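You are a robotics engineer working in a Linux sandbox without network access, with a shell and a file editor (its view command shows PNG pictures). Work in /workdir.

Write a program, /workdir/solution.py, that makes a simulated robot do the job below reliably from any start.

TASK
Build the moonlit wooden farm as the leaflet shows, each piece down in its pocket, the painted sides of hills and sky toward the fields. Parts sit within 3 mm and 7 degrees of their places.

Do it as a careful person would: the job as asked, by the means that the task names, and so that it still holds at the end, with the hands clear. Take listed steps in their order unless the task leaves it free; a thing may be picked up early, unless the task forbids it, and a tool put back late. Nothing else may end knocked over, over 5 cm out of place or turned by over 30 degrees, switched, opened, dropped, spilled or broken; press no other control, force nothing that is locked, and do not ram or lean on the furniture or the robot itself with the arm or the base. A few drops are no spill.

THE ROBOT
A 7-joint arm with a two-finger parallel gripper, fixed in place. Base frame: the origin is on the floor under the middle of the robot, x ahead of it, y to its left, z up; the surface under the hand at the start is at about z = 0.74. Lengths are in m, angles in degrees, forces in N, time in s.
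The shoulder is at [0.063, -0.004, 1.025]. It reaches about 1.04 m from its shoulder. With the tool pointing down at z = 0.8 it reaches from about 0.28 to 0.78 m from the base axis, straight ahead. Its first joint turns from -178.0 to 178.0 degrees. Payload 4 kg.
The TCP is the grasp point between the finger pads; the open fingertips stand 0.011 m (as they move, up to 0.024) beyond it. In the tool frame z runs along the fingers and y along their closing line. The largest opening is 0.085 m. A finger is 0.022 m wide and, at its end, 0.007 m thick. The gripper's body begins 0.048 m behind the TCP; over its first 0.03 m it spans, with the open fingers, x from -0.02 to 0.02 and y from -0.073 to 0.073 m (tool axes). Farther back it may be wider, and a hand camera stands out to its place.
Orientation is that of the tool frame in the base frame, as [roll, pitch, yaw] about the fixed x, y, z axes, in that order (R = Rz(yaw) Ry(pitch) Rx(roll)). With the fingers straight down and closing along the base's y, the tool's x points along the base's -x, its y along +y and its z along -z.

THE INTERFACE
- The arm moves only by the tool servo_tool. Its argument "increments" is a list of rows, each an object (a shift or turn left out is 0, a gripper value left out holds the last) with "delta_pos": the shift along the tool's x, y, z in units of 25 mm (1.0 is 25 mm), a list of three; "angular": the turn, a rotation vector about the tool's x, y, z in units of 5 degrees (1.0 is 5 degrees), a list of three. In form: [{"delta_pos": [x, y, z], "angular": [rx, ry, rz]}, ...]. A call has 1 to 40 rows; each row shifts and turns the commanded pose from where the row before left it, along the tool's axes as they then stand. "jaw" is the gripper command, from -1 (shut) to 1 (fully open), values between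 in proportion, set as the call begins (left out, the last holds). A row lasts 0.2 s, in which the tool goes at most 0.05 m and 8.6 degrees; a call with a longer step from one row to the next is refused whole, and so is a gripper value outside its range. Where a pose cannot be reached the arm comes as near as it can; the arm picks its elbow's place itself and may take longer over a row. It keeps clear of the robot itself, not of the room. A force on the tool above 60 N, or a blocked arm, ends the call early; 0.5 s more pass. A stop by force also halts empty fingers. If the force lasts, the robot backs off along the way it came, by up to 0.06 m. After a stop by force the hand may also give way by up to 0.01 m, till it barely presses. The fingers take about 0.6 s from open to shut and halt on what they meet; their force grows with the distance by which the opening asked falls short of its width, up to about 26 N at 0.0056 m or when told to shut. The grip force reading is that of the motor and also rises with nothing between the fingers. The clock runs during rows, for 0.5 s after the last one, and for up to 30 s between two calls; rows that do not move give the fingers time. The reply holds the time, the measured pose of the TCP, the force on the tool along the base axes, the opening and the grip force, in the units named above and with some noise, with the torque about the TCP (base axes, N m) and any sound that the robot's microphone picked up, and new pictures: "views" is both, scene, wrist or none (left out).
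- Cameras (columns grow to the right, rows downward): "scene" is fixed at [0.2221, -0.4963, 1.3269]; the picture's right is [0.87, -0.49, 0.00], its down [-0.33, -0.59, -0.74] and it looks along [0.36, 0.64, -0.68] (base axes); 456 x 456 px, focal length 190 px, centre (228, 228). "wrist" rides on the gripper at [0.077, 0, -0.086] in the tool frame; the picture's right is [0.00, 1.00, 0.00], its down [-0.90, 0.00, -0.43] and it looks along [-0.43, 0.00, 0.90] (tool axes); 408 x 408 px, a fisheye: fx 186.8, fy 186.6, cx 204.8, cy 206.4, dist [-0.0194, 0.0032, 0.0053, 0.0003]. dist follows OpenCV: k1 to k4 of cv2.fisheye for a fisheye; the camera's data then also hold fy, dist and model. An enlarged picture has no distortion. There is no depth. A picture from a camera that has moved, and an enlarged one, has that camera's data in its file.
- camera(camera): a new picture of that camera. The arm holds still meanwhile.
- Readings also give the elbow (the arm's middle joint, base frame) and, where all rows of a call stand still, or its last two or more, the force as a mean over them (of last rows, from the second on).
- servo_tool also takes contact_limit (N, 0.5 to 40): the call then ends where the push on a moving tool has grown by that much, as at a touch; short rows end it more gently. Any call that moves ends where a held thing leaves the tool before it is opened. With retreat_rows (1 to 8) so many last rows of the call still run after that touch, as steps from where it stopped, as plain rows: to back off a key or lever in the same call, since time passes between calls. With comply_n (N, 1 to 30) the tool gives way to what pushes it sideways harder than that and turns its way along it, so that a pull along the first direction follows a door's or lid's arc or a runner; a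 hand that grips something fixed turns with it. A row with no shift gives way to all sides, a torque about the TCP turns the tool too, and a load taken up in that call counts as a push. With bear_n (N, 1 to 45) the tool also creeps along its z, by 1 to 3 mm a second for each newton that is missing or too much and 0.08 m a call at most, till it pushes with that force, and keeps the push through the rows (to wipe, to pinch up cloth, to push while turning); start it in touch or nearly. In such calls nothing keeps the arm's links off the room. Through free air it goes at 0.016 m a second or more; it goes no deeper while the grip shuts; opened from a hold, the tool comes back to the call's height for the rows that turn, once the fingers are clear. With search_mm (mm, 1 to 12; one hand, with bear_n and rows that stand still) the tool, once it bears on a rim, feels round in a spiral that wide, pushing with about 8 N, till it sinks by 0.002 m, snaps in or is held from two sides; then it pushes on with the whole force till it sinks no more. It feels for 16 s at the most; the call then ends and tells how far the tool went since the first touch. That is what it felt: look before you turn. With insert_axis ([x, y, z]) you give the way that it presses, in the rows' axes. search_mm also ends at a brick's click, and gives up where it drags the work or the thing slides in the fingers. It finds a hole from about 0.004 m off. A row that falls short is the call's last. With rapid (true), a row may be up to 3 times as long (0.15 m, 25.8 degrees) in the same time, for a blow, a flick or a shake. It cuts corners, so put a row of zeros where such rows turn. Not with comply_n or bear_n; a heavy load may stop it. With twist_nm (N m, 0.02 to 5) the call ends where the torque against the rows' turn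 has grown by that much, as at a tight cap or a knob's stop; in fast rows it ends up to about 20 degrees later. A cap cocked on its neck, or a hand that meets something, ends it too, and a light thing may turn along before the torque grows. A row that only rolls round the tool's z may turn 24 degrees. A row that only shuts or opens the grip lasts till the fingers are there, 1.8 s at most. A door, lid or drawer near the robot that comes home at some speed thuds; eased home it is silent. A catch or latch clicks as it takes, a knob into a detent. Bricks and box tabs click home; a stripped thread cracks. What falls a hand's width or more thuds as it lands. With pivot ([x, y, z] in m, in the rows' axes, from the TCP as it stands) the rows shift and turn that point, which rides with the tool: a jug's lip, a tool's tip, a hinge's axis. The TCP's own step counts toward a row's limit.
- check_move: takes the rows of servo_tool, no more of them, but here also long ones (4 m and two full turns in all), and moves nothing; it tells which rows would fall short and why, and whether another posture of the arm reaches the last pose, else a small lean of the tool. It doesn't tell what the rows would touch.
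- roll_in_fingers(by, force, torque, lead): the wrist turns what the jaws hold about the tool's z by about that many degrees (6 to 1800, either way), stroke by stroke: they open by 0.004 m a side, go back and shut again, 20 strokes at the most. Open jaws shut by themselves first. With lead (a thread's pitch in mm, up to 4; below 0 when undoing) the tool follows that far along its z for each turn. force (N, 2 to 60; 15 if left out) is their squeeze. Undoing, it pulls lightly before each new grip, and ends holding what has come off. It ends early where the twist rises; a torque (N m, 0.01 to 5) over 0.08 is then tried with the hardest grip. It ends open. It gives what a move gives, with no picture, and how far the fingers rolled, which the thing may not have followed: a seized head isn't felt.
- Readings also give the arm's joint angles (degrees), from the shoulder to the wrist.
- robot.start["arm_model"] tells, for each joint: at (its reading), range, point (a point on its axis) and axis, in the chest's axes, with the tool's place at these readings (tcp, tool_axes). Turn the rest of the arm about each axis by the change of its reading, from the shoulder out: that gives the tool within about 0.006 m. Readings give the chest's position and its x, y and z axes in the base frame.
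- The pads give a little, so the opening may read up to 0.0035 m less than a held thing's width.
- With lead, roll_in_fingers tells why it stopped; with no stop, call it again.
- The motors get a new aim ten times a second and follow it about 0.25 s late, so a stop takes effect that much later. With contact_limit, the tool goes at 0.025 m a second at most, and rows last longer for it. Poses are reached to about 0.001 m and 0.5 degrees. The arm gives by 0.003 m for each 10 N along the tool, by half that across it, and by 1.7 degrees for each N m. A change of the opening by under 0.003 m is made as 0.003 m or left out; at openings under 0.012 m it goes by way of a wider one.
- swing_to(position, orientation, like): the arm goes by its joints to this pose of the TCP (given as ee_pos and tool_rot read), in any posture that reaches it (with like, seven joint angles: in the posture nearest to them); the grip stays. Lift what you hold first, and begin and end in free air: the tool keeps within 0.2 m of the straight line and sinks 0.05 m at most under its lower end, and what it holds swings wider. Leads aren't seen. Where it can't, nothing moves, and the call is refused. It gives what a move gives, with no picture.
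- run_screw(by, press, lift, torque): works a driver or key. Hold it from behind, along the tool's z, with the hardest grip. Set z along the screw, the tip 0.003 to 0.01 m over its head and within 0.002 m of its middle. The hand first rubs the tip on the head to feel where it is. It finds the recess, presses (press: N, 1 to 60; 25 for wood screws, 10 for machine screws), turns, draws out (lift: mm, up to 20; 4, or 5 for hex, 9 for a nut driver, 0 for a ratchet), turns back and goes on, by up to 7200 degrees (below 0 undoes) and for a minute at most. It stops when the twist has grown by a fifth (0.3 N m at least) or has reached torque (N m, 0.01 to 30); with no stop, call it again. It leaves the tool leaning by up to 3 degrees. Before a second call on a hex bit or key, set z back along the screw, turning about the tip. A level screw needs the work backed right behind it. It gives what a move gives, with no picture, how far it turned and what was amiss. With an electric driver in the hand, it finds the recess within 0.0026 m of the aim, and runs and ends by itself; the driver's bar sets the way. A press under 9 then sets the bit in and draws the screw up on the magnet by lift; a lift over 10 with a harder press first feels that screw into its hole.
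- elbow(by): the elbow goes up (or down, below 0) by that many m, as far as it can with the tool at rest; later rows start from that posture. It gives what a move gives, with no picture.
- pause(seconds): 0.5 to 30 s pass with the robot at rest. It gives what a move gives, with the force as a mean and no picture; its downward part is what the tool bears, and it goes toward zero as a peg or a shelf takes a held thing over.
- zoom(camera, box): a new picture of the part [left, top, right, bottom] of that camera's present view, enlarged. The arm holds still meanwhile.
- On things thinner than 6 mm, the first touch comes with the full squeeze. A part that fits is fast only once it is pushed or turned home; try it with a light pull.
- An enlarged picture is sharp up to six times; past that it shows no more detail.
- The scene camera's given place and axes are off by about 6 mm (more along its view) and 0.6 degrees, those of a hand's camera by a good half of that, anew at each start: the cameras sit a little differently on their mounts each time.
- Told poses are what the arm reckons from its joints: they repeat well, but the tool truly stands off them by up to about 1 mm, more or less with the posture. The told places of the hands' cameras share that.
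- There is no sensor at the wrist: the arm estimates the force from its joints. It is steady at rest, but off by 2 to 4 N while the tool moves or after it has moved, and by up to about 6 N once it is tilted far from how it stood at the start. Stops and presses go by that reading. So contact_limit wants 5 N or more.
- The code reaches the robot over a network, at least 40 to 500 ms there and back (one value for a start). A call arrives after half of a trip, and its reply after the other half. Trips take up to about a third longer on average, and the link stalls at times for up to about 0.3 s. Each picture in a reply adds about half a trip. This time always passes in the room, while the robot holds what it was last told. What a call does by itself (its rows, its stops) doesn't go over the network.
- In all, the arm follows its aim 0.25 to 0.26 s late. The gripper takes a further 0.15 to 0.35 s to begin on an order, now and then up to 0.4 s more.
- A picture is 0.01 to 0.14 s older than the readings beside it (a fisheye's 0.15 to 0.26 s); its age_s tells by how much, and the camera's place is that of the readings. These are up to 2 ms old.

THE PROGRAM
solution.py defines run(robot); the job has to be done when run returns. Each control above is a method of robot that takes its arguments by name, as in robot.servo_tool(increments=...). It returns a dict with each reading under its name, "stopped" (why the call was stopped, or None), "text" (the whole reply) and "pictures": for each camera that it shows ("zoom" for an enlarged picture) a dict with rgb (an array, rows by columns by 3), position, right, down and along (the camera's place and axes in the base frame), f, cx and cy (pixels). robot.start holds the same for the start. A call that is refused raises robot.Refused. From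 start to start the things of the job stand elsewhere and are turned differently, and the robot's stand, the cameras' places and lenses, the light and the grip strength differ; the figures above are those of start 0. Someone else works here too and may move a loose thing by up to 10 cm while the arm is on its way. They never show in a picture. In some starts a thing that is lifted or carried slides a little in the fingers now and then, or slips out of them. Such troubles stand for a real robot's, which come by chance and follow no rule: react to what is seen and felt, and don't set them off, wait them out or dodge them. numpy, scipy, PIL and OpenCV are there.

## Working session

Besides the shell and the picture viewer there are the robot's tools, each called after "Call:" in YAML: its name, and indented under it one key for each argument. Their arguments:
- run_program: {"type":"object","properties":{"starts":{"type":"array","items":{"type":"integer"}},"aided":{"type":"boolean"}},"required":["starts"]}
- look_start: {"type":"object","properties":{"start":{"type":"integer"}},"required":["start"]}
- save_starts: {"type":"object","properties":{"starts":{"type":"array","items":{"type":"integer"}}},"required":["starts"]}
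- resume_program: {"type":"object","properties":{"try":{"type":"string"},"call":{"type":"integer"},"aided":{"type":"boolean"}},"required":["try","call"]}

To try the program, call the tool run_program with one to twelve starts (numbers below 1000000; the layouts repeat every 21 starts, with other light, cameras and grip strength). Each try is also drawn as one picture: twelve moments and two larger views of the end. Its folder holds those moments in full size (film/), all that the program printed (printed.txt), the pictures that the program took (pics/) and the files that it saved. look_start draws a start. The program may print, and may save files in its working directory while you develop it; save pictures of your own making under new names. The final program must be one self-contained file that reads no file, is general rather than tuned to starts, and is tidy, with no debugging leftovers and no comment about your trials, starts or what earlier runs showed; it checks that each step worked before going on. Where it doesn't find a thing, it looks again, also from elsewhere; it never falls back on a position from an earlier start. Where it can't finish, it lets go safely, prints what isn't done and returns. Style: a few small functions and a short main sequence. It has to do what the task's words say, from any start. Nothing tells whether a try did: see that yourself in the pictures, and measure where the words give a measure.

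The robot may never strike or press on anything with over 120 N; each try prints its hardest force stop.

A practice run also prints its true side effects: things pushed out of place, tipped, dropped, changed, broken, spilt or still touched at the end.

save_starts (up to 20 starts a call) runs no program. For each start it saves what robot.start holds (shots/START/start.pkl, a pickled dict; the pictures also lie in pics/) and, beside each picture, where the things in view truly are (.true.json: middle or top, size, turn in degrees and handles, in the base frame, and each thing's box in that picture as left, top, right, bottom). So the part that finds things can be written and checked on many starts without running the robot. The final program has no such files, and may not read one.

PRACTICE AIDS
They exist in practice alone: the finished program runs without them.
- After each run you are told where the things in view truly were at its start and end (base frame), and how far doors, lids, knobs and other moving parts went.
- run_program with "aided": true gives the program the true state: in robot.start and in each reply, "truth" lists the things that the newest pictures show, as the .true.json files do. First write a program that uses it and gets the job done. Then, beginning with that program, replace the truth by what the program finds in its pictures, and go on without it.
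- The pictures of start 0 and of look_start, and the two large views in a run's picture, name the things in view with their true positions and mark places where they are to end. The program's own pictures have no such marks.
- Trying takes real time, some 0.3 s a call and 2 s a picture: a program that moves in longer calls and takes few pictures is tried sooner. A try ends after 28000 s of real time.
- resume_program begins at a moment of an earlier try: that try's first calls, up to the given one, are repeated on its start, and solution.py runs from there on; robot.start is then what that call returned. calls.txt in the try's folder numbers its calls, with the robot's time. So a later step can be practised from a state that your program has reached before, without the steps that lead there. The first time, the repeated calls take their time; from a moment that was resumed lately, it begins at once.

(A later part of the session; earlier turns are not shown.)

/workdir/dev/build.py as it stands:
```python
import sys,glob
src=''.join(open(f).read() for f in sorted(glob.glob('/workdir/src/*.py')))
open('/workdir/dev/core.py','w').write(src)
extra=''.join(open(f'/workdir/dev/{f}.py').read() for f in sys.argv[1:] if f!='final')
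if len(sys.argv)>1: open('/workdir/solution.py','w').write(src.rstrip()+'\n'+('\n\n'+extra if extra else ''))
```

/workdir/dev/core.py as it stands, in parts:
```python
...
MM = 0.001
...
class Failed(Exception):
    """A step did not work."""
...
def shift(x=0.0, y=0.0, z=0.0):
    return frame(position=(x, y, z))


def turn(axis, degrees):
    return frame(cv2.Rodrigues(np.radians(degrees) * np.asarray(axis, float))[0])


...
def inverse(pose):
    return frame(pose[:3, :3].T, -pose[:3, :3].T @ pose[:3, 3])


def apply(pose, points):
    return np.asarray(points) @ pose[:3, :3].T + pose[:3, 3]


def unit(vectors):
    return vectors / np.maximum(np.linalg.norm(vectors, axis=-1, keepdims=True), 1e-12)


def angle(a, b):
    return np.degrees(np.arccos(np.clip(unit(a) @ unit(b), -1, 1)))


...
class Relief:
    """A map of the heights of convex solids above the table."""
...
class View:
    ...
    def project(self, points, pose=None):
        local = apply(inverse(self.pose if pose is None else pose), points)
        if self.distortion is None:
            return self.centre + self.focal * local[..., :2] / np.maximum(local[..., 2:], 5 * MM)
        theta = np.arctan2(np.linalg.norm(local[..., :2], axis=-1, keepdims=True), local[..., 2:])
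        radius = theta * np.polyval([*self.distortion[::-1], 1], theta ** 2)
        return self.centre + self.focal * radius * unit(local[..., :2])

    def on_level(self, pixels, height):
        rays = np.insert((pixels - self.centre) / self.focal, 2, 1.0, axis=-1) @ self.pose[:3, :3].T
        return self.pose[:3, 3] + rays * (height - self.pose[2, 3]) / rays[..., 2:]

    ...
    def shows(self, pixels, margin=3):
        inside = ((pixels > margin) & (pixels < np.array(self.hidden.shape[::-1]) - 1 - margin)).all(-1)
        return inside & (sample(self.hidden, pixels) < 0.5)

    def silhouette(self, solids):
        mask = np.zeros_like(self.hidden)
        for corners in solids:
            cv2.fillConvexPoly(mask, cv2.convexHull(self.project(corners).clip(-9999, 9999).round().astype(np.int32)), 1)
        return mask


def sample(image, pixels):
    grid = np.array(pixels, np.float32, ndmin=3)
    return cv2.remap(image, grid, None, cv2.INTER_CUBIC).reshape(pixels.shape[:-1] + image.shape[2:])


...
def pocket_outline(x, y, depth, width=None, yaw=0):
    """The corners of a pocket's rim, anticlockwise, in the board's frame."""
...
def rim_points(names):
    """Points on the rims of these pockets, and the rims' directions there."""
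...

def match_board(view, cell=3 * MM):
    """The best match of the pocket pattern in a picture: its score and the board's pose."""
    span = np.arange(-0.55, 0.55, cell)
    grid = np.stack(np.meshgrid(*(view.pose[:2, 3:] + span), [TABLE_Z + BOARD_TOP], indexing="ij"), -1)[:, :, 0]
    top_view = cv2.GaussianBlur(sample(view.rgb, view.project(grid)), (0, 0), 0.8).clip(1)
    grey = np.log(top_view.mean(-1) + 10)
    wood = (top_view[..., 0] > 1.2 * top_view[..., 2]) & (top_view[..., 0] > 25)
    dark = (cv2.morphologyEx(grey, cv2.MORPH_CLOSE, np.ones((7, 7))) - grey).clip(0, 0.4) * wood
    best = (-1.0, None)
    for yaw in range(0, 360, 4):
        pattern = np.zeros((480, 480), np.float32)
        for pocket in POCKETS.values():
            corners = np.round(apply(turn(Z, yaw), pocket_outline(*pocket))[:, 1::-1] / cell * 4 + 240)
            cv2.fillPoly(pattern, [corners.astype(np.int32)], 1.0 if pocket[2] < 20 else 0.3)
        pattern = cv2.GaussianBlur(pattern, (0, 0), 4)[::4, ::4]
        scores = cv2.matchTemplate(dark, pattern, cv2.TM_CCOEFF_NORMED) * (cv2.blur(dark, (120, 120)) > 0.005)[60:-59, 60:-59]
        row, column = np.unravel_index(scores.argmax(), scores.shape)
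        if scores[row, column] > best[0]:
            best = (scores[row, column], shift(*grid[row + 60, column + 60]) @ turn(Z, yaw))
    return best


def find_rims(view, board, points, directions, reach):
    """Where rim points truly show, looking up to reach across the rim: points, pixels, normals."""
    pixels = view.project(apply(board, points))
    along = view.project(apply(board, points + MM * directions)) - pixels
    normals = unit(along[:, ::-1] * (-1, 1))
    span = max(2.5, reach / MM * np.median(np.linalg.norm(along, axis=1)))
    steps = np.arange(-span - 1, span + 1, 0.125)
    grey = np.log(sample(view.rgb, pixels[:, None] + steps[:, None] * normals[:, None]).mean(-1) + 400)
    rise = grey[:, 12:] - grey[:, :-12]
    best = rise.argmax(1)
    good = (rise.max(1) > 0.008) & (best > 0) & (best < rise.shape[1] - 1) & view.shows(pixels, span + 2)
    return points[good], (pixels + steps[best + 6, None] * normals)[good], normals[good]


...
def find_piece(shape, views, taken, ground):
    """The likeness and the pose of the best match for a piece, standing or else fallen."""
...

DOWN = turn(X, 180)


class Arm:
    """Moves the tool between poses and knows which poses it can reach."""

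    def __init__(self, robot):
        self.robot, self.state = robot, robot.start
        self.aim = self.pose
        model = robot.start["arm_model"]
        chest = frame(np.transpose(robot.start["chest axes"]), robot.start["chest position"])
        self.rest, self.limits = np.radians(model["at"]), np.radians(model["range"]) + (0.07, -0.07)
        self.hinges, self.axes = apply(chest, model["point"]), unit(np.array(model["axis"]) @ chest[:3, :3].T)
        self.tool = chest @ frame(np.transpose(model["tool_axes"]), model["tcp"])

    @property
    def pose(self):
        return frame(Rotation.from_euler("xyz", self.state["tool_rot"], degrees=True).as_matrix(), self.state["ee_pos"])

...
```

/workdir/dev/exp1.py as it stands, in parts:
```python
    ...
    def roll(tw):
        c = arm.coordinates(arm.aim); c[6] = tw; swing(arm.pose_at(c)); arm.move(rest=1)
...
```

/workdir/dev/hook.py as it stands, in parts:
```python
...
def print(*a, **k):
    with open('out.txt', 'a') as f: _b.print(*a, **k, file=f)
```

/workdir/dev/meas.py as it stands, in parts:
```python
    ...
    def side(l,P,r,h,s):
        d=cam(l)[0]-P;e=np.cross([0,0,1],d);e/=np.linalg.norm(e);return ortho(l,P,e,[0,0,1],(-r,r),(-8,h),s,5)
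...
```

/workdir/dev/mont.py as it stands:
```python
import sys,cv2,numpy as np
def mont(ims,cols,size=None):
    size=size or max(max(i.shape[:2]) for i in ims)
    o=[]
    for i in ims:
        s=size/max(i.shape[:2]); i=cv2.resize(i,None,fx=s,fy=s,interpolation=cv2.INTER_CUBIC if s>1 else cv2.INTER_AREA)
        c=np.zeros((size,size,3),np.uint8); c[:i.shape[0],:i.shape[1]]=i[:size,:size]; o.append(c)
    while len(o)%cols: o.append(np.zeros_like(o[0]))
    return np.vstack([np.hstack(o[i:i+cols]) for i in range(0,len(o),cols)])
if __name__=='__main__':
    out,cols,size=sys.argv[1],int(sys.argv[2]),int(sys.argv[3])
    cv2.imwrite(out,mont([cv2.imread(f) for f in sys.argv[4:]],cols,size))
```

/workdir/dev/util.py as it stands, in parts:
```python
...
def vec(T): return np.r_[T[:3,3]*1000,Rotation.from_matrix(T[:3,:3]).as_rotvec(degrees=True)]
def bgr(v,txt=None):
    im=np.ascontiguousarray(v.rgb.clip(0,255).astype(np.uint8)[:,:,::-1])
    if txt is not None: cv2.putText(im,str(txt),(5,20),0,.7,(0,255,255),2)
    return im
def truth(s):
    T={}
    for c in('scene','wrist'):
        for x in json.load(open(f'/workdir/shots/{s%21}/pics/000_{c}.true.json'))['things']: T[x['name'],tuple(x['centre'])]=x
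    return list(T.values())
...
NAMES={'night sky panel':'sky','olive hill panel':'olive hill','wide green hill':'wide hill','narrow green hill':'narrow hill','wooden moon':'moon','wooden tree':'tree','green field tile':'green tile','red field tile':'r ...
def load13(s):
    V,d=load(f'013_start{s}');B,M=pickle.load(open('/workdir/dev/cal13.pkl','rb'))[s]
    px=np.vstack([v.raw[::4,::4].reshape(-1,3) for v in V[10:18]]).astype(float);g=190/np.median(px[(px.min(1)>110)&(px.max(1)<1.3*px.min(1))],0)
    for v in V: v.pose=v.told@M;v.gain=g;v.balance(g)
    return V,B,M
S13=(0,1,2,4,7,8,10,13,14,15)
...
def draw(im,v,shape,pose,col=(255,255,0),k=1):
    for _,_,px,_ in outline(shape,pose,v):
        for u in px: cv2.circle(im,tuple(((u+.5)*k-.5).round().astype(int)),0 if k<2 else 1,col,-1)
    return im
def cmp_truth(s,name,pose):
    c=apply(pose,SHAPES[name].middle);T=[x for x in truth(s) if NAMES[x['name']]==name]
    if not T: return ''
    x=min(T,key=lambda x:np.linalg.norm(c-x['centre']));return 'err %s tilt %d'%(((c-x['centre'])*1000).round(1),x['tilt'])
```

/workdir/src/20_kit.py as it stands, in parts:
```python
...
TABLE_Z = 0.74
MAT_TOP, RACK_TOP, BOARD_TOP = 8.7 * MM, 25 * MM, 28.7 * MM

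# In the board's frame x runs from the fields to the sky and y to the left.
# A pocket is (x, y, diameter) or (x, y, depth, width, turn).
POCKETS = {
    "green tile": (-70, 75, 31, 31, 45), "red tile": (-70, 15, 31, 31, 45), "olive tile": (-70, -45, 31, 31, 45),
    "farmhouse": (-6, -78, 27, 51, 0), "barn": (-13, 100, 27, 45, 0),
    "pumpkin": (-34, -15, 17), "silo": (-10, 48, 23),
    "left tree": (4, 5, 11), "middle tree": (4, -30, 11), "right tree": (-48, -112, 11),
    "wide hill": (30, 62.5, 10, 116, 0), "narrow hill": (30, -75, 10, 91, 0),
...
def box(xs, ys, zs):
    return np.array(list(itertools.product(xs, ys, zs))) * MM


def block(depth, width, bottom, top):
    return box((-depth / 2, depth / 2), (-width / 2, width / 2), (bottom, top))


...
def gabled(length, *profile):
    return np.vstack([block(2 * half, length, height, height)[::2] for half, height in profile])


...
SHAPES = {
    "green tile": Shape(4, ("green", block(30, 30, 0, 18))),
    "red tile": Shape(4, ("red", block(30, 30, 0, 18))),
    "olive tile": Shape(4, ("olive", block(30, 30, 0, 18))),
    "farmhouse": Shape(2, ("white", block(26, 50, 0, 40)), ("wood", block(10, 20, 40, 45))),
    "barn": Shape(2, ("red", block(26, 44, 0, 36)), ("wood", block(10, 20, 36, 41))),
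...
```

View /workdir/pics/a.png

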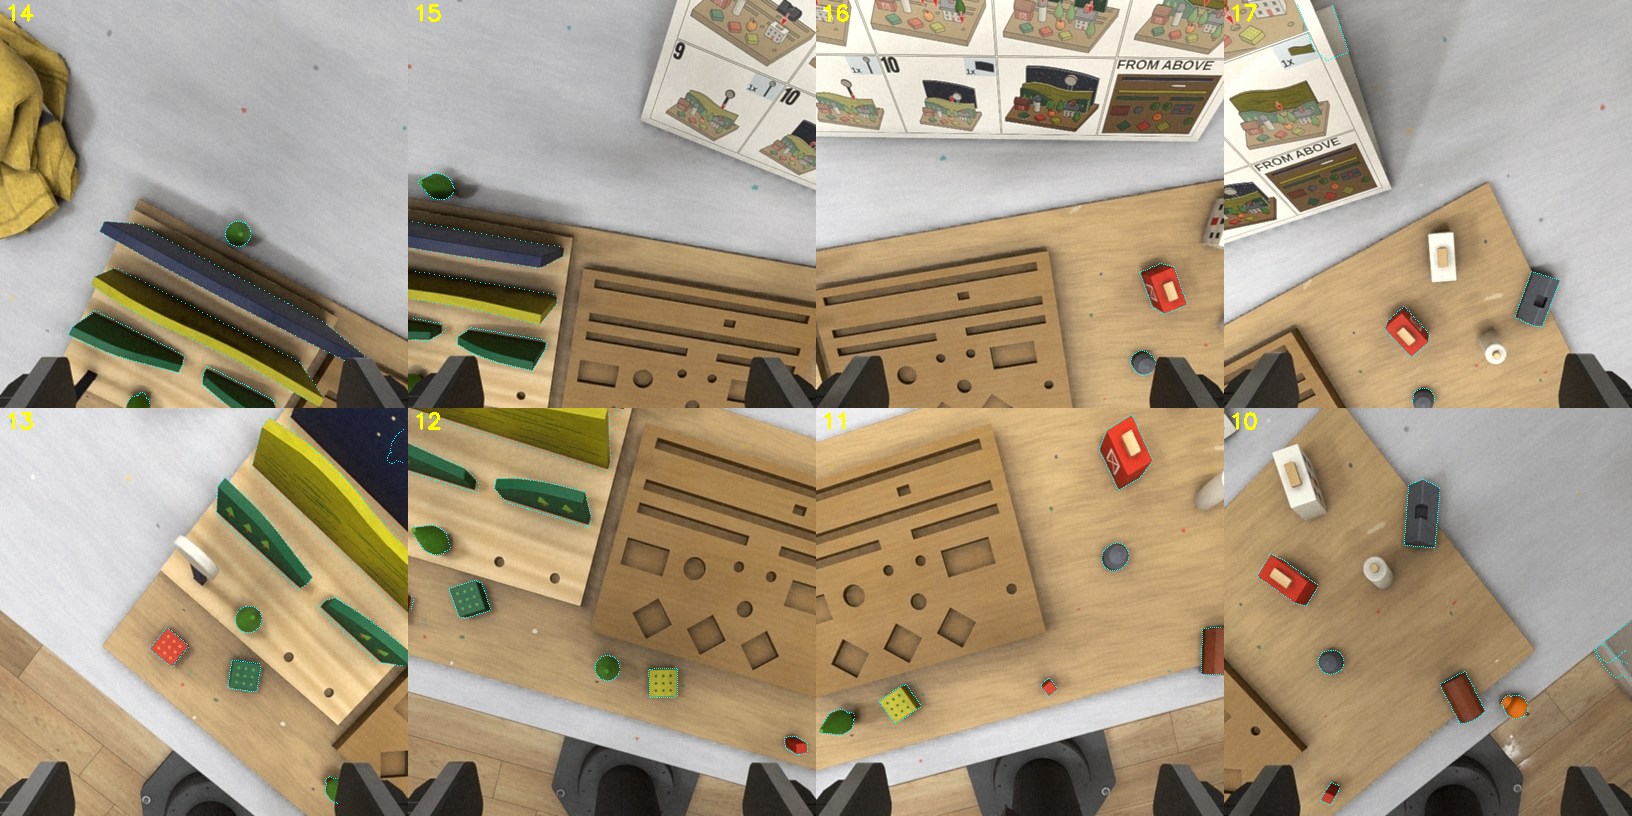

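```bash
cd /workdir && python3 - <<'EOF'
s=open('src/40_board.py').read()
a=s.index('def match_board');b=s.index('def find_rims')
s=s[:a]+'''def level_grid(centre, height):
    span = np.arange(-0.6, 0.6, GRID)
    return np.stack(np.meshgrid(centre[0] + span, centre[1] + span, [height], indexing="ij"), -1)[:, :, 0]


def match_pattern(top_view, grid, patches, yaws):
    """The score and the pose of the best match, in a top view, of a pattern of (corners, shade) patches."""
    half = int(max(np.linalg.norm(corners, axis=1).max() for corners, _ in patches) / GRID) + 9
    filled = (cv2.blur(top_view, (2 * half, 2 * half)) > 0.005)[half:1 - half, half:1 - half]
    best = (-1.0, None)
    for yaw in yaws:
        pattern = np.zeros((8 * half, 8 * half), np.float32)
        for corners, shade in patches:
            cv2.fillPoly(pattern, [np.round(4 * (apply(turn(Z, yaw), corners)[:, 1::-1] / GRID + half)).astype(np.int32)], shade)
        pattern = cv2.blur(pattern, (13, 13))[::4, ::4]
        scores = cv2.matchTemplate(top_view, pattern, cv2.TM_CCOEFF_NORMED) * filled
        row, column = np.unravel_index(scores.argmax(), scores.shape)
        if scores[row, column] > best[0]:
            best = (scores[row, column], shift(*grid[row + half, column + half]) @ turn(Z, yaw))
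    return best


def match_board(view):
    """The likeliest pose of the board, by the pattern of its dark pockets."""
    grid = level_grid(view.pose[:3, 3], TABLE_Z + BOARD_TOP)
    top_view = cv2.GaussianBlur(sample(view.rgb, view.project(grid)), (0, 0), 0.8).clip(1)
    grey = np.log(top_view.mean(-1) + 10)
    wood = (top_view[..., 0] > 1.2 * top_view[..., 2]) & (top_view[..., 0] > 25)
    dark = (cv2.morphologyEx(grey, cv2.MORPH_CLOSE, np.ones((7, 7))) - grey).clip(0, 0.4) * wood
    patches = [(pocket_outline(*pocket), 1.0 if pocket[2] < 20 else 0.3) for pocket in POCKETS.values()]
    return match_pattern(dark, grid, patches, range(0, 360, 4))[1]


def paint_map(views, grid, paint):
    """Where on the grid all the views that show the place see this paint."""
    seen = [np.where(view.shows(view.project(grid)), sample(cv2.blur(view.paints[paint], (5, 5)), view.project(grid)), 9)
            for view in views]
    return (np.min(seen, 0).clip(0) % 9).astype(np.float32)


def find_mat(views, board):
    """The corners of the wooden mat under the board."""
    grid = level_grid(board[:3, 3], TABLE_Z + MAT_TOP)
    wood = cv2.morphologyEx((paint_map(views, grid, "wood") > 0.5).astype(np.uint8), cv2.MORPH_OPEN, np.ones((3, 3)))
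    areas = cv2.connectedComponents(wood)[1]
    under = np.bincount(areas[(np.linalg.norm(grid - board[:3, 3], axis=-1) < 0.2) & (wood > 0)]).argmax()
    corners = cv2.boxPoints(cv2.minAreaRect(grid[areas == under][:, :2].astype(np.float32)))
    return np.array([(x, y, z) for x, y in corners for z in (TABLE_Z, TABLE_Z + MAT_TOP)])


def find_leaflet(views, board):
    """The corners of the leaflet's stand, by the white lower edge of its page."""
    grid = level_grid(apply(board, 0.2 * X), TABLE_Z)
    patches = [(pocket_outline(5, 0, 50, 480), -1.0), (pocket_outline(15, 0, 30, 420), 1.0)]
    facing = np.degrees(np.arctan2(board[1, 0], board[0, 0]))
    score, pose = match_pattern(paint_map(views, grid, "white"), grid, patches, facing + np.arange(-60, 60))
    print(round(score, 2), vec(inverse(board) @ pose))
    return apply(pose, LEAFLET)


'''+s[b:]
s=s.replace("the board\n\ndef pocket_outline","the board and its surroundings\n\nGRID = 3 * MM\n\n\ndef pocket_outline")
open('src/40_board.py','w').write(s)
s=open('src/20_kit.py').read()
s=s.rstrip()+'''

BOARD = block(210, 280, -20, 0)
RACK = box((-196, 20), (-130, 130), (-4, 12))
LEAFLET = gabled(420, (130, 0), (1, 267)) + 130 * MM * X


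'''
open('src/20_kit.py','w').write(s)
s=open('src/50_arm.py').read()
s=s.replace('''DOWN = turn(X, 180)

''','''DOWN = turn(X, 180)


def fingertips(gap):
    """How far the fingertips stand beyond the TCP at this opening."""
    return np.sqrt(0.057 ** 2 - (gap / 2 - 0.005) ** 2) - 0.0325


def hand_boxes(gap):
    """The hand as boxes in the tool's frame, the fingers first."""
    tip, half = fingertips(gap) / MM, gap / 2 / MM
    finger = [box((-11, 11), (half, half + 7), (tip - 6, tip)), box((-12, 12), (half, half + 13.5), (tip - 40, tip - 6)),
              box((-20, 20), (half, half + 31), (tip - 60, tip - 40)), box((-20, 20), (half, 63 + 0.3 * half), (-100, tip - 60))]
    return [corners * (1, side, 1) for corners in finger for side in (1, -1)] + [
        box((-22, 22), (-38, 38), (-80, -48)), box((-38, 38), (-38, 38), (-170, -78)), box((-46, 46), (-46, 46), (-350, -170)),
        box((-55, 100), (-17, 17), (-122, -83)), box((35, 80), (-45, 45), (-168, -137))]

''')
open('src/50_arm.py','w').write(s)
EOF
python3 dev/build.py; cd dev; cat > t9.py <<'EOF'
from util import *
import core;core.vec=vec
ims=[]
for s in S13:
    V,B,M=load13(s);views=V[10:18];t=time.time()
    for v in V: v.hidden=v.silhouette([apply(v.tool,c) for c in hand_boxes(v.gap)[:9]])
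    m=find_mat(views,B);L=find_leaflet(views,B);mb=apply(inverse(B),m)*1000;print(s,mb.min(0)[:2],mb.max(0)[:2],vec(inverse(B)@match_board(V[0]))[[0,1,5]],'%.1f'%(time.time()-t))
    if s in(0,2,7,15):
      for i in(18,17,9):
        v=V[i];im=bgr(v,s)
        for mk in(v.hidden,v.silhouette([L]),v.silhouette([m])): cv2.drawContours(im,cv2.findContours(mk.astype(np.uint8),0,1)[0],-1,(255,0,255),1)
        ims.append(im)
cv2.imwrite('../pics/a.png',mont(ims,6,300))
EOF
python3 t9.py
```

```text
0.26 [ 253.61 -141.14  -29.93   -0.05    0.21   11.  ]
0 [-180.93 -408.33] [147.75 408.34] [ 0.07  1.18 -0.12] 0.9
0.27 [ 306.13 -122.98  -27.44    0.05   -0.06   -5.  ]
1 [-180.41 -409.45] [146.52 409.48] [-0.42  0.86  1.02] 1.0
0.22 [ 229.8  -203.66  -27.47   -0.06   -0.02    8.  ]
2 [-182.61 -409.52] [146.57 409.46] [-0.85  1.08  1.03] 0.8
0.25 [ 322.94 -110.99  -29.93    0.1     0.05  -13.  ]
4 [-180.18 -408.02] [147.14 408.12] [-0.51  1.72 -0.02] 0.8
0.26 [223.97 -74.97 -28.02   0.06   0.04  -3.  ]
7 [-180.06 -407.99] [144.03 408.05] [-0.32 -0.06 -0.01] 0.8
0.21 [ 233.87 -229.1   -27.68    0.03   -0.09    7.  ]
8 [-180.49 -409.47] [146.62 409.52] [-0.09 -0.7   0.97] 0.8
0.24 [ 284.96 -110.35  -27.24   -0.05   -0.25   -9.  ]
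10 [-182.41 -407.35] [146.56 409.42] [-0.03  0.34  0.99] 0.8
0.24 [ 282.66 -154.88  -28.25   -0.01    0.07   -9.  ]
13 [-182.56 -409.45] [146.44 409.46] [1.28 0.15 0.99] 0.8
0.24 [ 274.31 -108.14  -27.59    0.01   -0.01   10.  ]
14 [-182.55 -410.31] [148.15 409.71] [1.22 0.42 1.03] 0.8
0.25 [ 291.42 -159.06  -26.52   -0.11   -0.12   10.  ]
15 [-180.65 -407.51] [146.81 409.52] [-0.08 -1.17  1.05] 0.8
```

```bash
cd /workdir/dev; cat > t10.py <<'EOF'
from util import *
ims=[]
for s in S13:
    V,B,M=load13(s);views=V[10:18];t=time.time()
    for v in V: v.hidden=v.silhouette([apply(v.tool,c) for c in hand_boxes(v.gap)[:9]])
    g=level_grid(apply(B,.2*X),.74);w=paint_map(views,g,'white')
    ims.append(np.repeat((w*255).clip(0,255).astype(np.uint8)[::-1,::-1,None],3,2))
cv2.imwrite('../pics/b.png',np.vstack([mont(ims,5,360),cv2.imread('../pics/a.png')[:300]]))
EOF
python3 t10.py
```

```text
(no output)
```

View /workdir/pics/b.png

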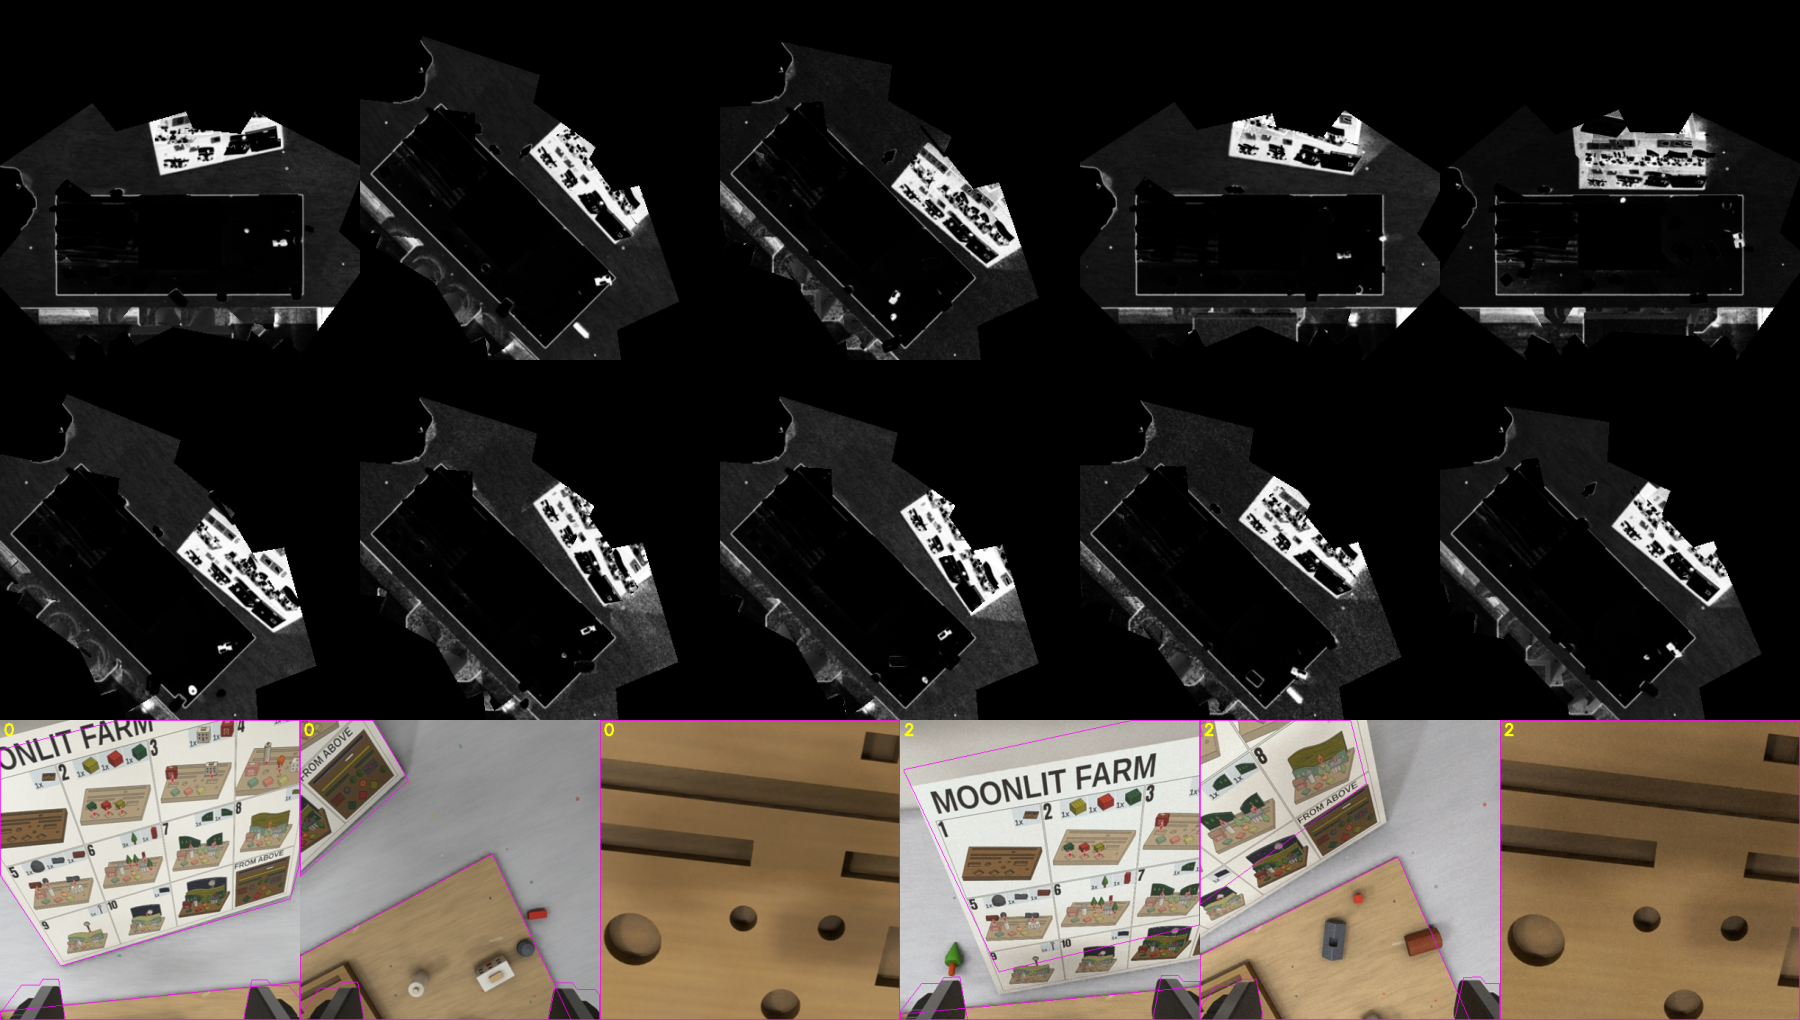

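```bash
cd /workdir && python3 - <<'EOF'
s=open('src/40_board.py').read()
s=s.replace('''    patches = [(pocket_outline(5, 0, 50, 480), -1.0), (pocket_outline(15, 0, 30, 420), 1.0)]
''','''    page = cv2.morphologyEx(np.float32(paint_map(views, grid, "white") > 0.7), cv2.MORPH_OPEN, np.ones((2, 2)))
    cv2.drawContours(page, cv2.findContours(np.uint8(page), cv2.RETR_EXTERNAL, cv2.CHAIN_APPROX_SIMPLE)[0], -1, 1, cv2.FILLED)
    patches = [(pocket_outline(0, 0, 60, 480), -1.0), (pocket_outline(30, 0, 60, 420), 0.5), (pocket_outline(5, 0, 10, 420), 1.0)]
''').replace('match_pattern(paint_map(views, grid, "white"), grid','match_pattern(page, grid')
open('src/40_board.py','w').write(s)
EOF
sed -i 's/^LEAFLET = .*/LEAFLET = gabled(420, (102, 0), (1, 279)) + 102 * MM * X/' src/20_kit.py
python3 dev/build.py; cd dev; sed -i 's/for i in(18,17,9)/for i in(18,)/; s/if s in(0,2,7,15)/if 1/; s/mont(ims,6,300)/mont(ims,5,300)/' t9.py; python3 t9.py | grep -v '^[0-9]* \['
```

```text
0.34 [ 262.61 -141.16  -29.96   -0.04    0.21   12.  ]
0.32 [ 231.88 -112.4   -27.51    0.05   -0.06   -3.  ]
0.29 [174.6  -97.62 -27.6   -0.06  -0.03   4.  ]
0.33 [250.94 -98.97 -29.86   0.1    0.05 -10.  ]
0.21 [226.97 -71.97 -28.02   0.06   0.04  -3.  ]
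0.28 [ 180.84 -226.95  -27.76    0.04   -0.09    5.  ]
0.33 [231.93 -95.5  -27.49  -0.04  -0.25 -12.  ]
0.31 [ 227.51 -137.89  -28.19   -0.01    0.07  -11.  ]
0.32 [ 219.15 -108.17  -27.6     0.01   -0.01    6.  ]
0.46 [ 234.15 -156.99  -26.65   -0.11   -0.12    6.  ]
```

View /workdir/pics/a.png

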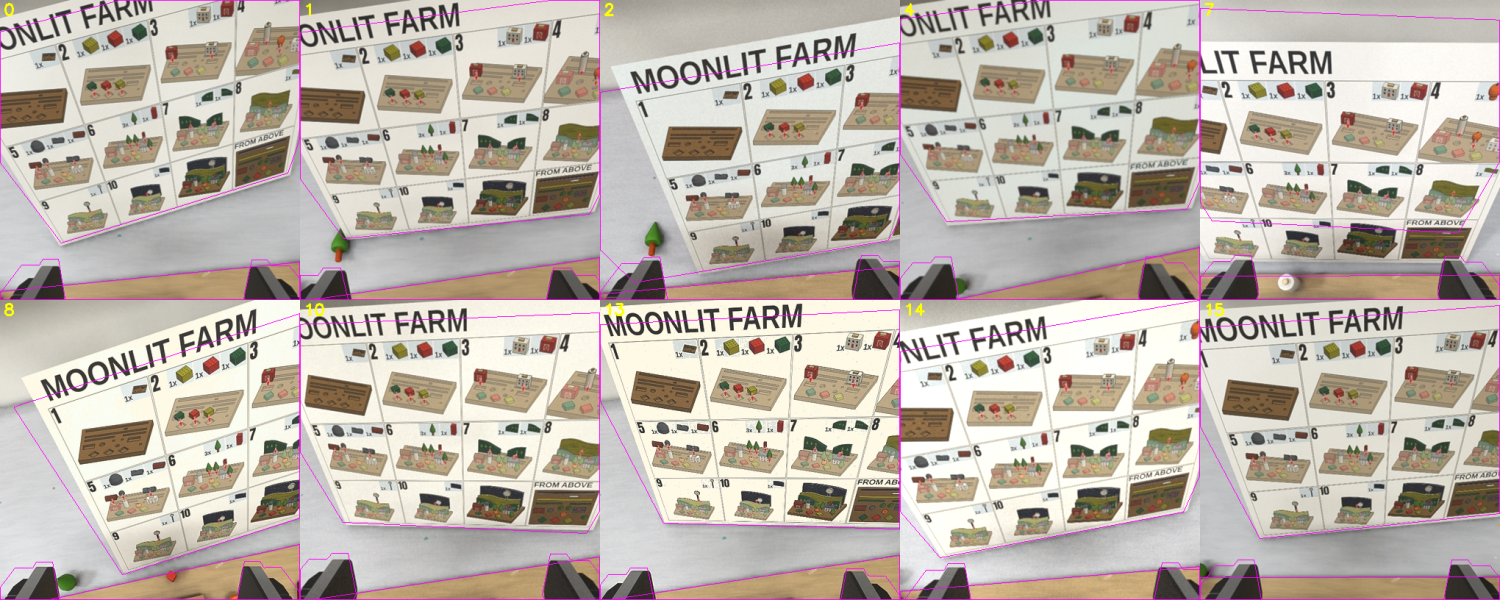

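```bash
cd /workdir && python3 - <<'EOF'
s=open('src/40_board.py').read()
a=s.index('def match_pattern');b=s.index('def find_rims')
s=s[:a]+'''def match_board(view):
    """The likeliest pose of the board, by the pattern of its dark pockets."""
    grid = level_grid(view.pose[:3, 3], TABLE_Z + BOARD_TOP)
    top_view = cv2.GaussianBlur(sample(view.rgb, view.project(grid)), (0, 0), 0.8).clip(1)
    grey = np.log(top_view.mean(-1) + 10)
    wood = (top_view[..., 0] > 1.2 * top_view[..., 2]) & (top_view[..., 0] > 25)
    dark = (cv2.morphologyEx(grey, cv2.MORPH_CLOSE, np.ones((7, 7))) - grey).clip(0, 0.4) * wood
    best = (-1.0, None)
    for yaw in range(0, 360, 4):
        pattern = np.zeros((480, 480), np.float32)
        for pocket in POCKETS.values():
            corners = np.round(apply(turn(Z, yaw), pocket_outline(*pocket))[:, 1::-1] / GRID * 4 + 240)
            cv2.fillPoly(pattern, [corners.astype(np.int32)], 1.0 if pocket[2] < 20 else 0.3)
        pattern = cv2.GaussianBlur(pattern, (0, 0), 4)[::4, ::4]
        scores = cv2.matchTemplate(dark, pattern, cv2.TM_CCOEFF_NORMED) * (cv2.blur(dark, (120, 120)) > 0.005)[60:-59, 60:-59]
        row, column = np.unravel_index(scores.argmax(), scores.shape)
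        if scores[row, column] > best[0]:
            best = (scores[row, column], shift(*grid[row + 60, column + 60]) @ turn(Z, yaw))
    return best[1]


def painted_area(views, centre, paint):
    """The points, level with the centre, of the largest area near it that all the views see in this paint."""
    grid = level_grid(centre, centre[2])
    seen = np.min([np.where(view.shows(view.project(grid)), sample(cv2.blur(view.paints[paint], (5, 5)), view.project(grid)), 9)
                   for view in views], 0)
    areas = cv2.connectedComponents(cv2.medianBlur(np.uint8((seen > 0.65) & (seen < 9)), 3))[1]
    near = np.bincount(areas[np.linalg.norm(grid - centre, axis=-1) < 0.3], minlength=2)
    if near[1:].max() < 500:
        raise Failed(f"no {paint} area is in sight")
    return grid[areas == 1 + near[1:].argmax()][:, :2].astype(np.float32)


def find_mat(views, board):
    """The corners of the wooden mat under the board."""
    corners = cv2.boxPoints(cv2.minAreaRect(painted_area(views, apply(board, (MAT_TOP - BOARD_TOP) * Z), "wood")))
    return np.array([(x, y, z) for x, y in corners for z in (TABLE_Z, TABLE_Z + MAT_TOP)])


def find_leaflet(views, board):
    """The corners of the leaflet's stand, by the lower edge of its white page."""
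    page = painted_area(views, apply(board, 0.3 * X - BOARD_TOP * Z), "white")
    corners = cv2.approxPolyDP(cv2.convexHull(page), 5 * MM, True)[:, 0]
    a, b = max(zip(corners, np.roll(corners, -1, 0)), key=lambda side: (side[0] - side[1]) @ board[:2, 1])
    edge = shift(*a, TABLE_Z) @ turn(Z, np.degrees(np.arctan2(b[0] - a[0], a[1] - b[1])))
    back, left = ((page - a) @ edge[:2, :2]).T
    return apply(edge @ shift(y=(left[back < 0.03].min() + left[back < 0.03].max()) / 2), LEAFLET)


'''+s[b:]
open('src/40_board.py','w').write(s)
EOF
python3 dev/build.py; cd dev; cat > t10.py <<'EOF'
from util import *
for s in S13:
    V,B,M=load13(s);views=V[10:18]
    for v in V: v.hidden=v.silhouette([apply(v.tool,c) for c in hand_boxes(v.gap)[:9]])
    L=find_leaflet(views,B);l=apply(inverse(B),L)*1000;m=apply(inverse(B),find_mat(views,B))*1000;print(s,l[0,:2],l[1,:2],m.min(0)[:2],m.max(0)[:2])
    if s in(2,8):
        u=np.array({2:(12,66),8:(22,78)}[s])*408/300;v=V[18];d=v.on_level(u,.74)-v.pose[:3,3];n=unit(L[1]-L[0]);P=v.pose[:3,3]+d*((L[1]-v.pose[:3,3])@n)/(d@n);print('  top',(P-L[1])@np.cross(n,Z),P[2]-.74)
EOF
python3 t10.py
```

```text
0 [ 306.13 -348.78] [215.85  61.4 ] [-182.6  -408.06] [146.25 408.92]
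1 [ 230.04 -330.62] [240.69  89.24] [-180.43 -407.34] [144.37 407.34]
2 [ 201.06 -420.37] [164.6   -1.96] [-180.5  -407.38] [146.56 407.36]
  top 0.13996614181180342 0.2713875618528454
4 [ 215.41 -311.84] [282.64 102.74] [-180.16 -408.05] [144.16 408.09]
7 [ 164.65 -209.25] [179.86 210.48] [-180.05 -408.01] [144.04 408.03]
8 [ 203.02 -446.35] [166.38 -27.95] [-180.52 -407.37] [146.59 407.39]
  top 0.12487674224967889 0.2797300090708723
10 [ 192.37 -310.66] [271.93 101.73] [-180.37 -407.32] [146.47 407.32]
13 [ 190.16 -349.91] [267.52  62.91] [-180.42 -409.45] [146.47 407.34]
14 [ 243.6  -322.86] [199.86  94.86] [-180.53 -409.51] [146.59 409.49]
15 [ 254.25 -371.15] [215.06  47.02] [-180.69 -407.47] [146.76 407.43]
```

```bash
cd /workdir && sed -i 's/^LEAFLET = .*/LEAFLET = gabled(424, (130, 0), (4, 277)) + 128 * MM * X/' src/20_kit.py && cat > src/47_scene.py <<'EOF'
# ---------------------------------------------------------------- what stands where

class Piece:
    def __init__(self, name):
        self.name, self.shape, self.pose = name, SHAPES[name], None

    def solids(self):
        return [] if self.pose is None else [apply(self.pose, corners) for _, corners in self.shape.solids]

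    @property
    def middle(self):
        return apply(self.pose, self.shape.middle)


class Scene:
    """The board, its surroundings and the pieces, as far as they have been seen."""

    def __init__(self, board, views):
        self.board, self.mat, self.leaflet = board, find_mat(views, board), find_leaflet(views, board)
        self.pieces = [Piece(name) for name in sorted([*SHAPES, "tree", "tree"], key=lambda name: -SHAPES[name].radius)]
        self.ground = Relief([self.mat, apply(board, BOARD)])
        front = apply(inverse(board), self.mat)[:, 0].min() / MM - 40
        self.table = apply(board, box((front, front + 650), (-600, 600), (-29, 20)))
        self.search(views, self.pieces[:1])
        if self.pieces[0].pose is not None:
            self.ground = Relief([apply(self.pieces[0].pose, RACK)], self.ground)

    def relief(self, *without):
        return Relief([self.leaflet] + [solid for piece in self.pieces if piece not in without for solid in piece.solids()],
                      self.ground)

    def search(self, views, pieces):
        """Looks in the views for those of the pieces whose place isn't known."""
        for piece in pieces:
            if piece.pose is None:
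                known = [self.leaflet] + [solid for other in self.pieces for solid in other.solids()]
                taken = [cv2.dilate(view.silhouette(known), np.ones((5, 5))) + 1 - view.silhouette([self.table]) for view in views]
                score, pose = find_piece(piece.shape, views, taken, self.ground)
                piece.pose = pose if score > 0.35 else None
                piece.score = score


EOF
python3 dev/build.py; cd dev; cat > t8.py <<'EOF'
from util import *
for s in list(map(int,sys.argv[1:])) or S13:
    V,B,M=load13(s);views=V[10:18];t=time.time()
    for v in V: v.hidden=v.silhouette([apply(v.tool,c) for c in hand_boxes(v.gap)[:9]])
    sc=Scene(B,views);sc.search(views,sc.pieces);print(s,'%.0fs'%(time.time()-t),' '.join('%.2f'%p.score for p in sc.pieces))
    for p in sc.pieces:
        if p.pose is None: print('   MISSING',p.name);continue
        T=[x for x in truth(s) if NAMES[x['name']]==p.name];tilt=angle(Z,p.pose[:3,2]);bad=p.score<.55
        if T:
            x=min(T,key=lambda x:np.linalg.norm(p.middle-x['centre']));bad|=np.linalg.norm(p.middle-x['centre'])>.006 or abs(tilt-x['tilt'])>12
        else: bad|=tilt>12
        if bad: print('   ',p.name,'q %.2f tilt %d'%(p.score,tilt),cmp_truth(s,p.name,p.pose))
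    ims=[]
    for i in (14,15,16,17,13,12,11,10):
        im=bgr(V[i],i)
        for p in sc.pieces:
            if p.pose is not None: draw(im,V[i],p.shape,p.pose)
        ims.append(im)
    cv2.imwrite('../pics/a.png',mont(ims,4,408))
EOF
OMP_NUM_THREADS=1 python3 t8.py
```

```text
0 10s 0.81 0.86 0.80 0.65 0.82 0.79 0.80 0.76 0.77 0.76 0.78 0.70 0.83 0.75 0.59 0.78 0.68 0.88 0.60
    sky q 0.81 tilt 0 err [-0.8  0.9  7.9] tilt 0
    moon q 0.65 tilt 1 err [-2.4 -0.8  5.9] tilt 0
    tree q 0.76 tilt 1 err [212.8 -30.9 -10.4] tilt 0
    red tile q 0.59 tilt 148 err [-0.9  1.2  1.7] tilt 0
    chimney q 0.60 tilt 11 err [-1.8 -3.1 -9. ] tilt 90
1 25s 0.81 0.60 0.39 0.66 0.60 0.86 0.86 0.75 0.71 0.78 0.73 0.70 0.87 0.33 0.84 0.67 0.78 0.84 0.76
    sky q 0.81 tilt 0 err [4.  4.  7.3] tilt 0
    wide hill q 0.39 tilt 72 err [-107.4 -107.4  -31.7] tilt 0
    narrow hill q 0.60 tilt 3 err [100.4  99.9   6. ] tilt 0
    tree q 0.71 tilt 35 err [-1.4  2.  16.7] tilt 108
    silo q 0.73 tilt 90 
   MISSING green tile
2 23s 0.79 0.60 0.38 0.67 0.34 0.88 0.89 0.72 0.76 0.74 0.79 0.76 0.83 0.73 0.81 0.77 0.77 0.79 0.71
    wide hill q 0.38 tilt 0 err [1.3 0.5 3. ] tilt 0
   MISSING narrow hill
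    barn q 0.76 tilt 13 err [-1.6  0.9 -8.1] tilt 13
4 16s 0.71 0.83 0.73 0.64 0.70 0.69 0.83 0.75 0.68 0.64 0.87 0.76 0.77 0.66 0.70 0.78 0.77 0.85 0.61
    sky q 0.71 tilt 0 err [-0.7 -0.   8.2] tilt 0
    moon q 0.64 tilt 1 err [-2.4 -2.4  7. ] tilt 0
    farmhouse q 0.69 tilt 135 err [-192.4 -192.8   -3.6] tilt 0
7 9s 0.89 0.92 0.84 0.68 0.78 0.81 0.81 0.80 0.78 0.80 0.87 0.75 0.75 0.73 0.85 0.74 0.79 0.87 0.63
    tree q 0.80 tilt 1 err [222.6 -55.5 -12.2] tilt 0
    chimney q 0.63 tilt 10 err [ 1.1 -6.  -9.1] tilt 90
8 25s 0.82 0.61 0.43 0.68 0.36 0.70 0.91 0.77 0.81 0.73 0.89 0.76 0.85 0.74 0.84 0.77 0.77 0.67 0.67
    sky q 0.82 tilt 0 err [0.  0.1 6.7] tilt 0
    wide hill q 0.43 tilt 0 err [-0.1  0.3  2.9] tilt 0
    narrow hill q 0.36 tilt 0 err [-1.2  0.5  2.7] tilt 0
    farmhouse roof q 0.91 tilt 14 err [-1.7  0.8 -7.9] tilt 15
    dome q 0.67 tilt 123 
10 27s 0.71 0.62 0.36 0.64 0.32 0.82 0.83 0.72 0.78 0.68 0.78 0.70 0.78 0.70 0.86 0.72 0.64 0.74 0.61
    sky q 0.71 tilt 0 err [-1.6 -0.9  7. ] tilt 0
    wide hill q 0.36 tilt 159 err [  7.1   6.4 -12.6] tilt 0
   MISSING narrow hill
    pumpkin q 0.64 tilt 18 
13 20s 0.82 0.61 0.46 0.72 0.37 0.76 0.92 0.79 0.78 0.78 0.82 0.76 0.86 0.76 0.80 0.66 0.80 0.86 0.76
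    sky q 0.82 tilt 0 err [4.4 1.9 7.4] tilt 0
    wide hill q 0.46 tilt 1 err [ 0.9 -0.1  3.2] tilt 0
    narrow hill q 0.37 tilt 0 err [-0.2 -1.1  3. ] tilt 0
14 21s 0.78 0.61 0.35 0.64 0.59 0.77 0.92 0.78 0.75 0.78 0.70 0.87 0.86 0.75 0.84 0.79 0.73 0.76 0.72
   MISSING wide hill
    narrow hill q 0.59 tilt 3 err [101.4 101.4   5.8] tilt 0
    silo q 0.70 tilt 96 
15 26s 0.81 0.63 0.43 0.64 0.34 0.76 0.78 0.77 0.75 0.21 0.84 0.75 0.81 0.71 0.84 0.67 0.80 0.81 0.63
    wide hill q 0.43 tilt 83 err [ 17.1  18.9 -25.5] tilt 0
   MISSING narrow hill
   MISSING tree
```

```bash
cd /workdir/dev; cat > t11.py <<'EOF'
from util import *
# rack top by photo-consistency
for s in (0,1,7,14):
    V,B,M=load13(s);r=[]
    zs=np.arange(-10,6,.5)
    for z in zs:
        P=apply(B,np.stack(np.meshgrid(np.arange(-70,-45,.5),np.arange(170,260,.5),[z],indexing='ij'),-1)[:,:,0]*MM)
        a,b=[sample(V[i].rgb,V[i].project(P)).mean(-1).ravel() for i in(12,13)];r.append(np.corrcoef(a,b)[0,1])
    print(s,zs[np.argmax(r)],max(r))
V,B,M=load13(14);ims=[]
def orth(v,xr,yr,z,k):
    P=apply(B,np.stack(np.meshgrid(np.arange(xr[1],xr[0],-1/k),np.arange(yr[1],yr[0],-1/k),[z],indexing='ij'),-1)[:,:,0]*MM)
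    im=np.ascontiguousarray(sample(v.rgb,v.project(P)).clip(0,255).astype(np.uint8)[:,:,::-1])
    for x in range(-500,500,20):
        cv2.putText(im,'-%d'%x,(0,int((xr[1]-x)*k)+3),0,.3,(255,0,0),1)
        if x%40==0: cv2.putText(im,'|%d'%x,(int((yr[1]-x)*k)-1,im.shape[0]-12),0,.3,(255,0,0),1)
    return im
ims=[orth(V[i],(-110,170),(140,420),-2,1.6) for i in(13,14,15)]
for i in(2,3,7):
    v=V[i];im=cv2.resize((255*(bgr(v)/200.).clip(0,1)**.8).astype(np.uint8),None,fx=2,fy=2,interpolation=cv2.INTER_CUBIC)
    for n in POCKETS:
        for d,c in((8,(0,255,0)),(12,(255,0,0)),(16,(0,0,255))):
            rim=v.project(apply(B,pocket_outline(*POCKETS[n]))).astype(np.float32)
            for u in v.project(apply(B,rim_points([n])[0][::2]-d*MM*Z)):
                if cv2.pointPolygonTest(rim,tuple(u),False)>0: cv2.circle(im,tuple((u*2+.5).round().astype(int)),1,c,-1)
    ims.append(im)
cv2.imwrite('../pics/a.png',np.vstack([mont(ims[:3],3,544)[:460],np.hstack([ims[4],ims[3]])]))
EOF
python3 t11.py
```

```text
0 -3.5 0.882884721960354
1 -5.5 0.9658494798530886
7 -4.5 0.9607541107610645
14 -5.5 0.9489409442546423
```

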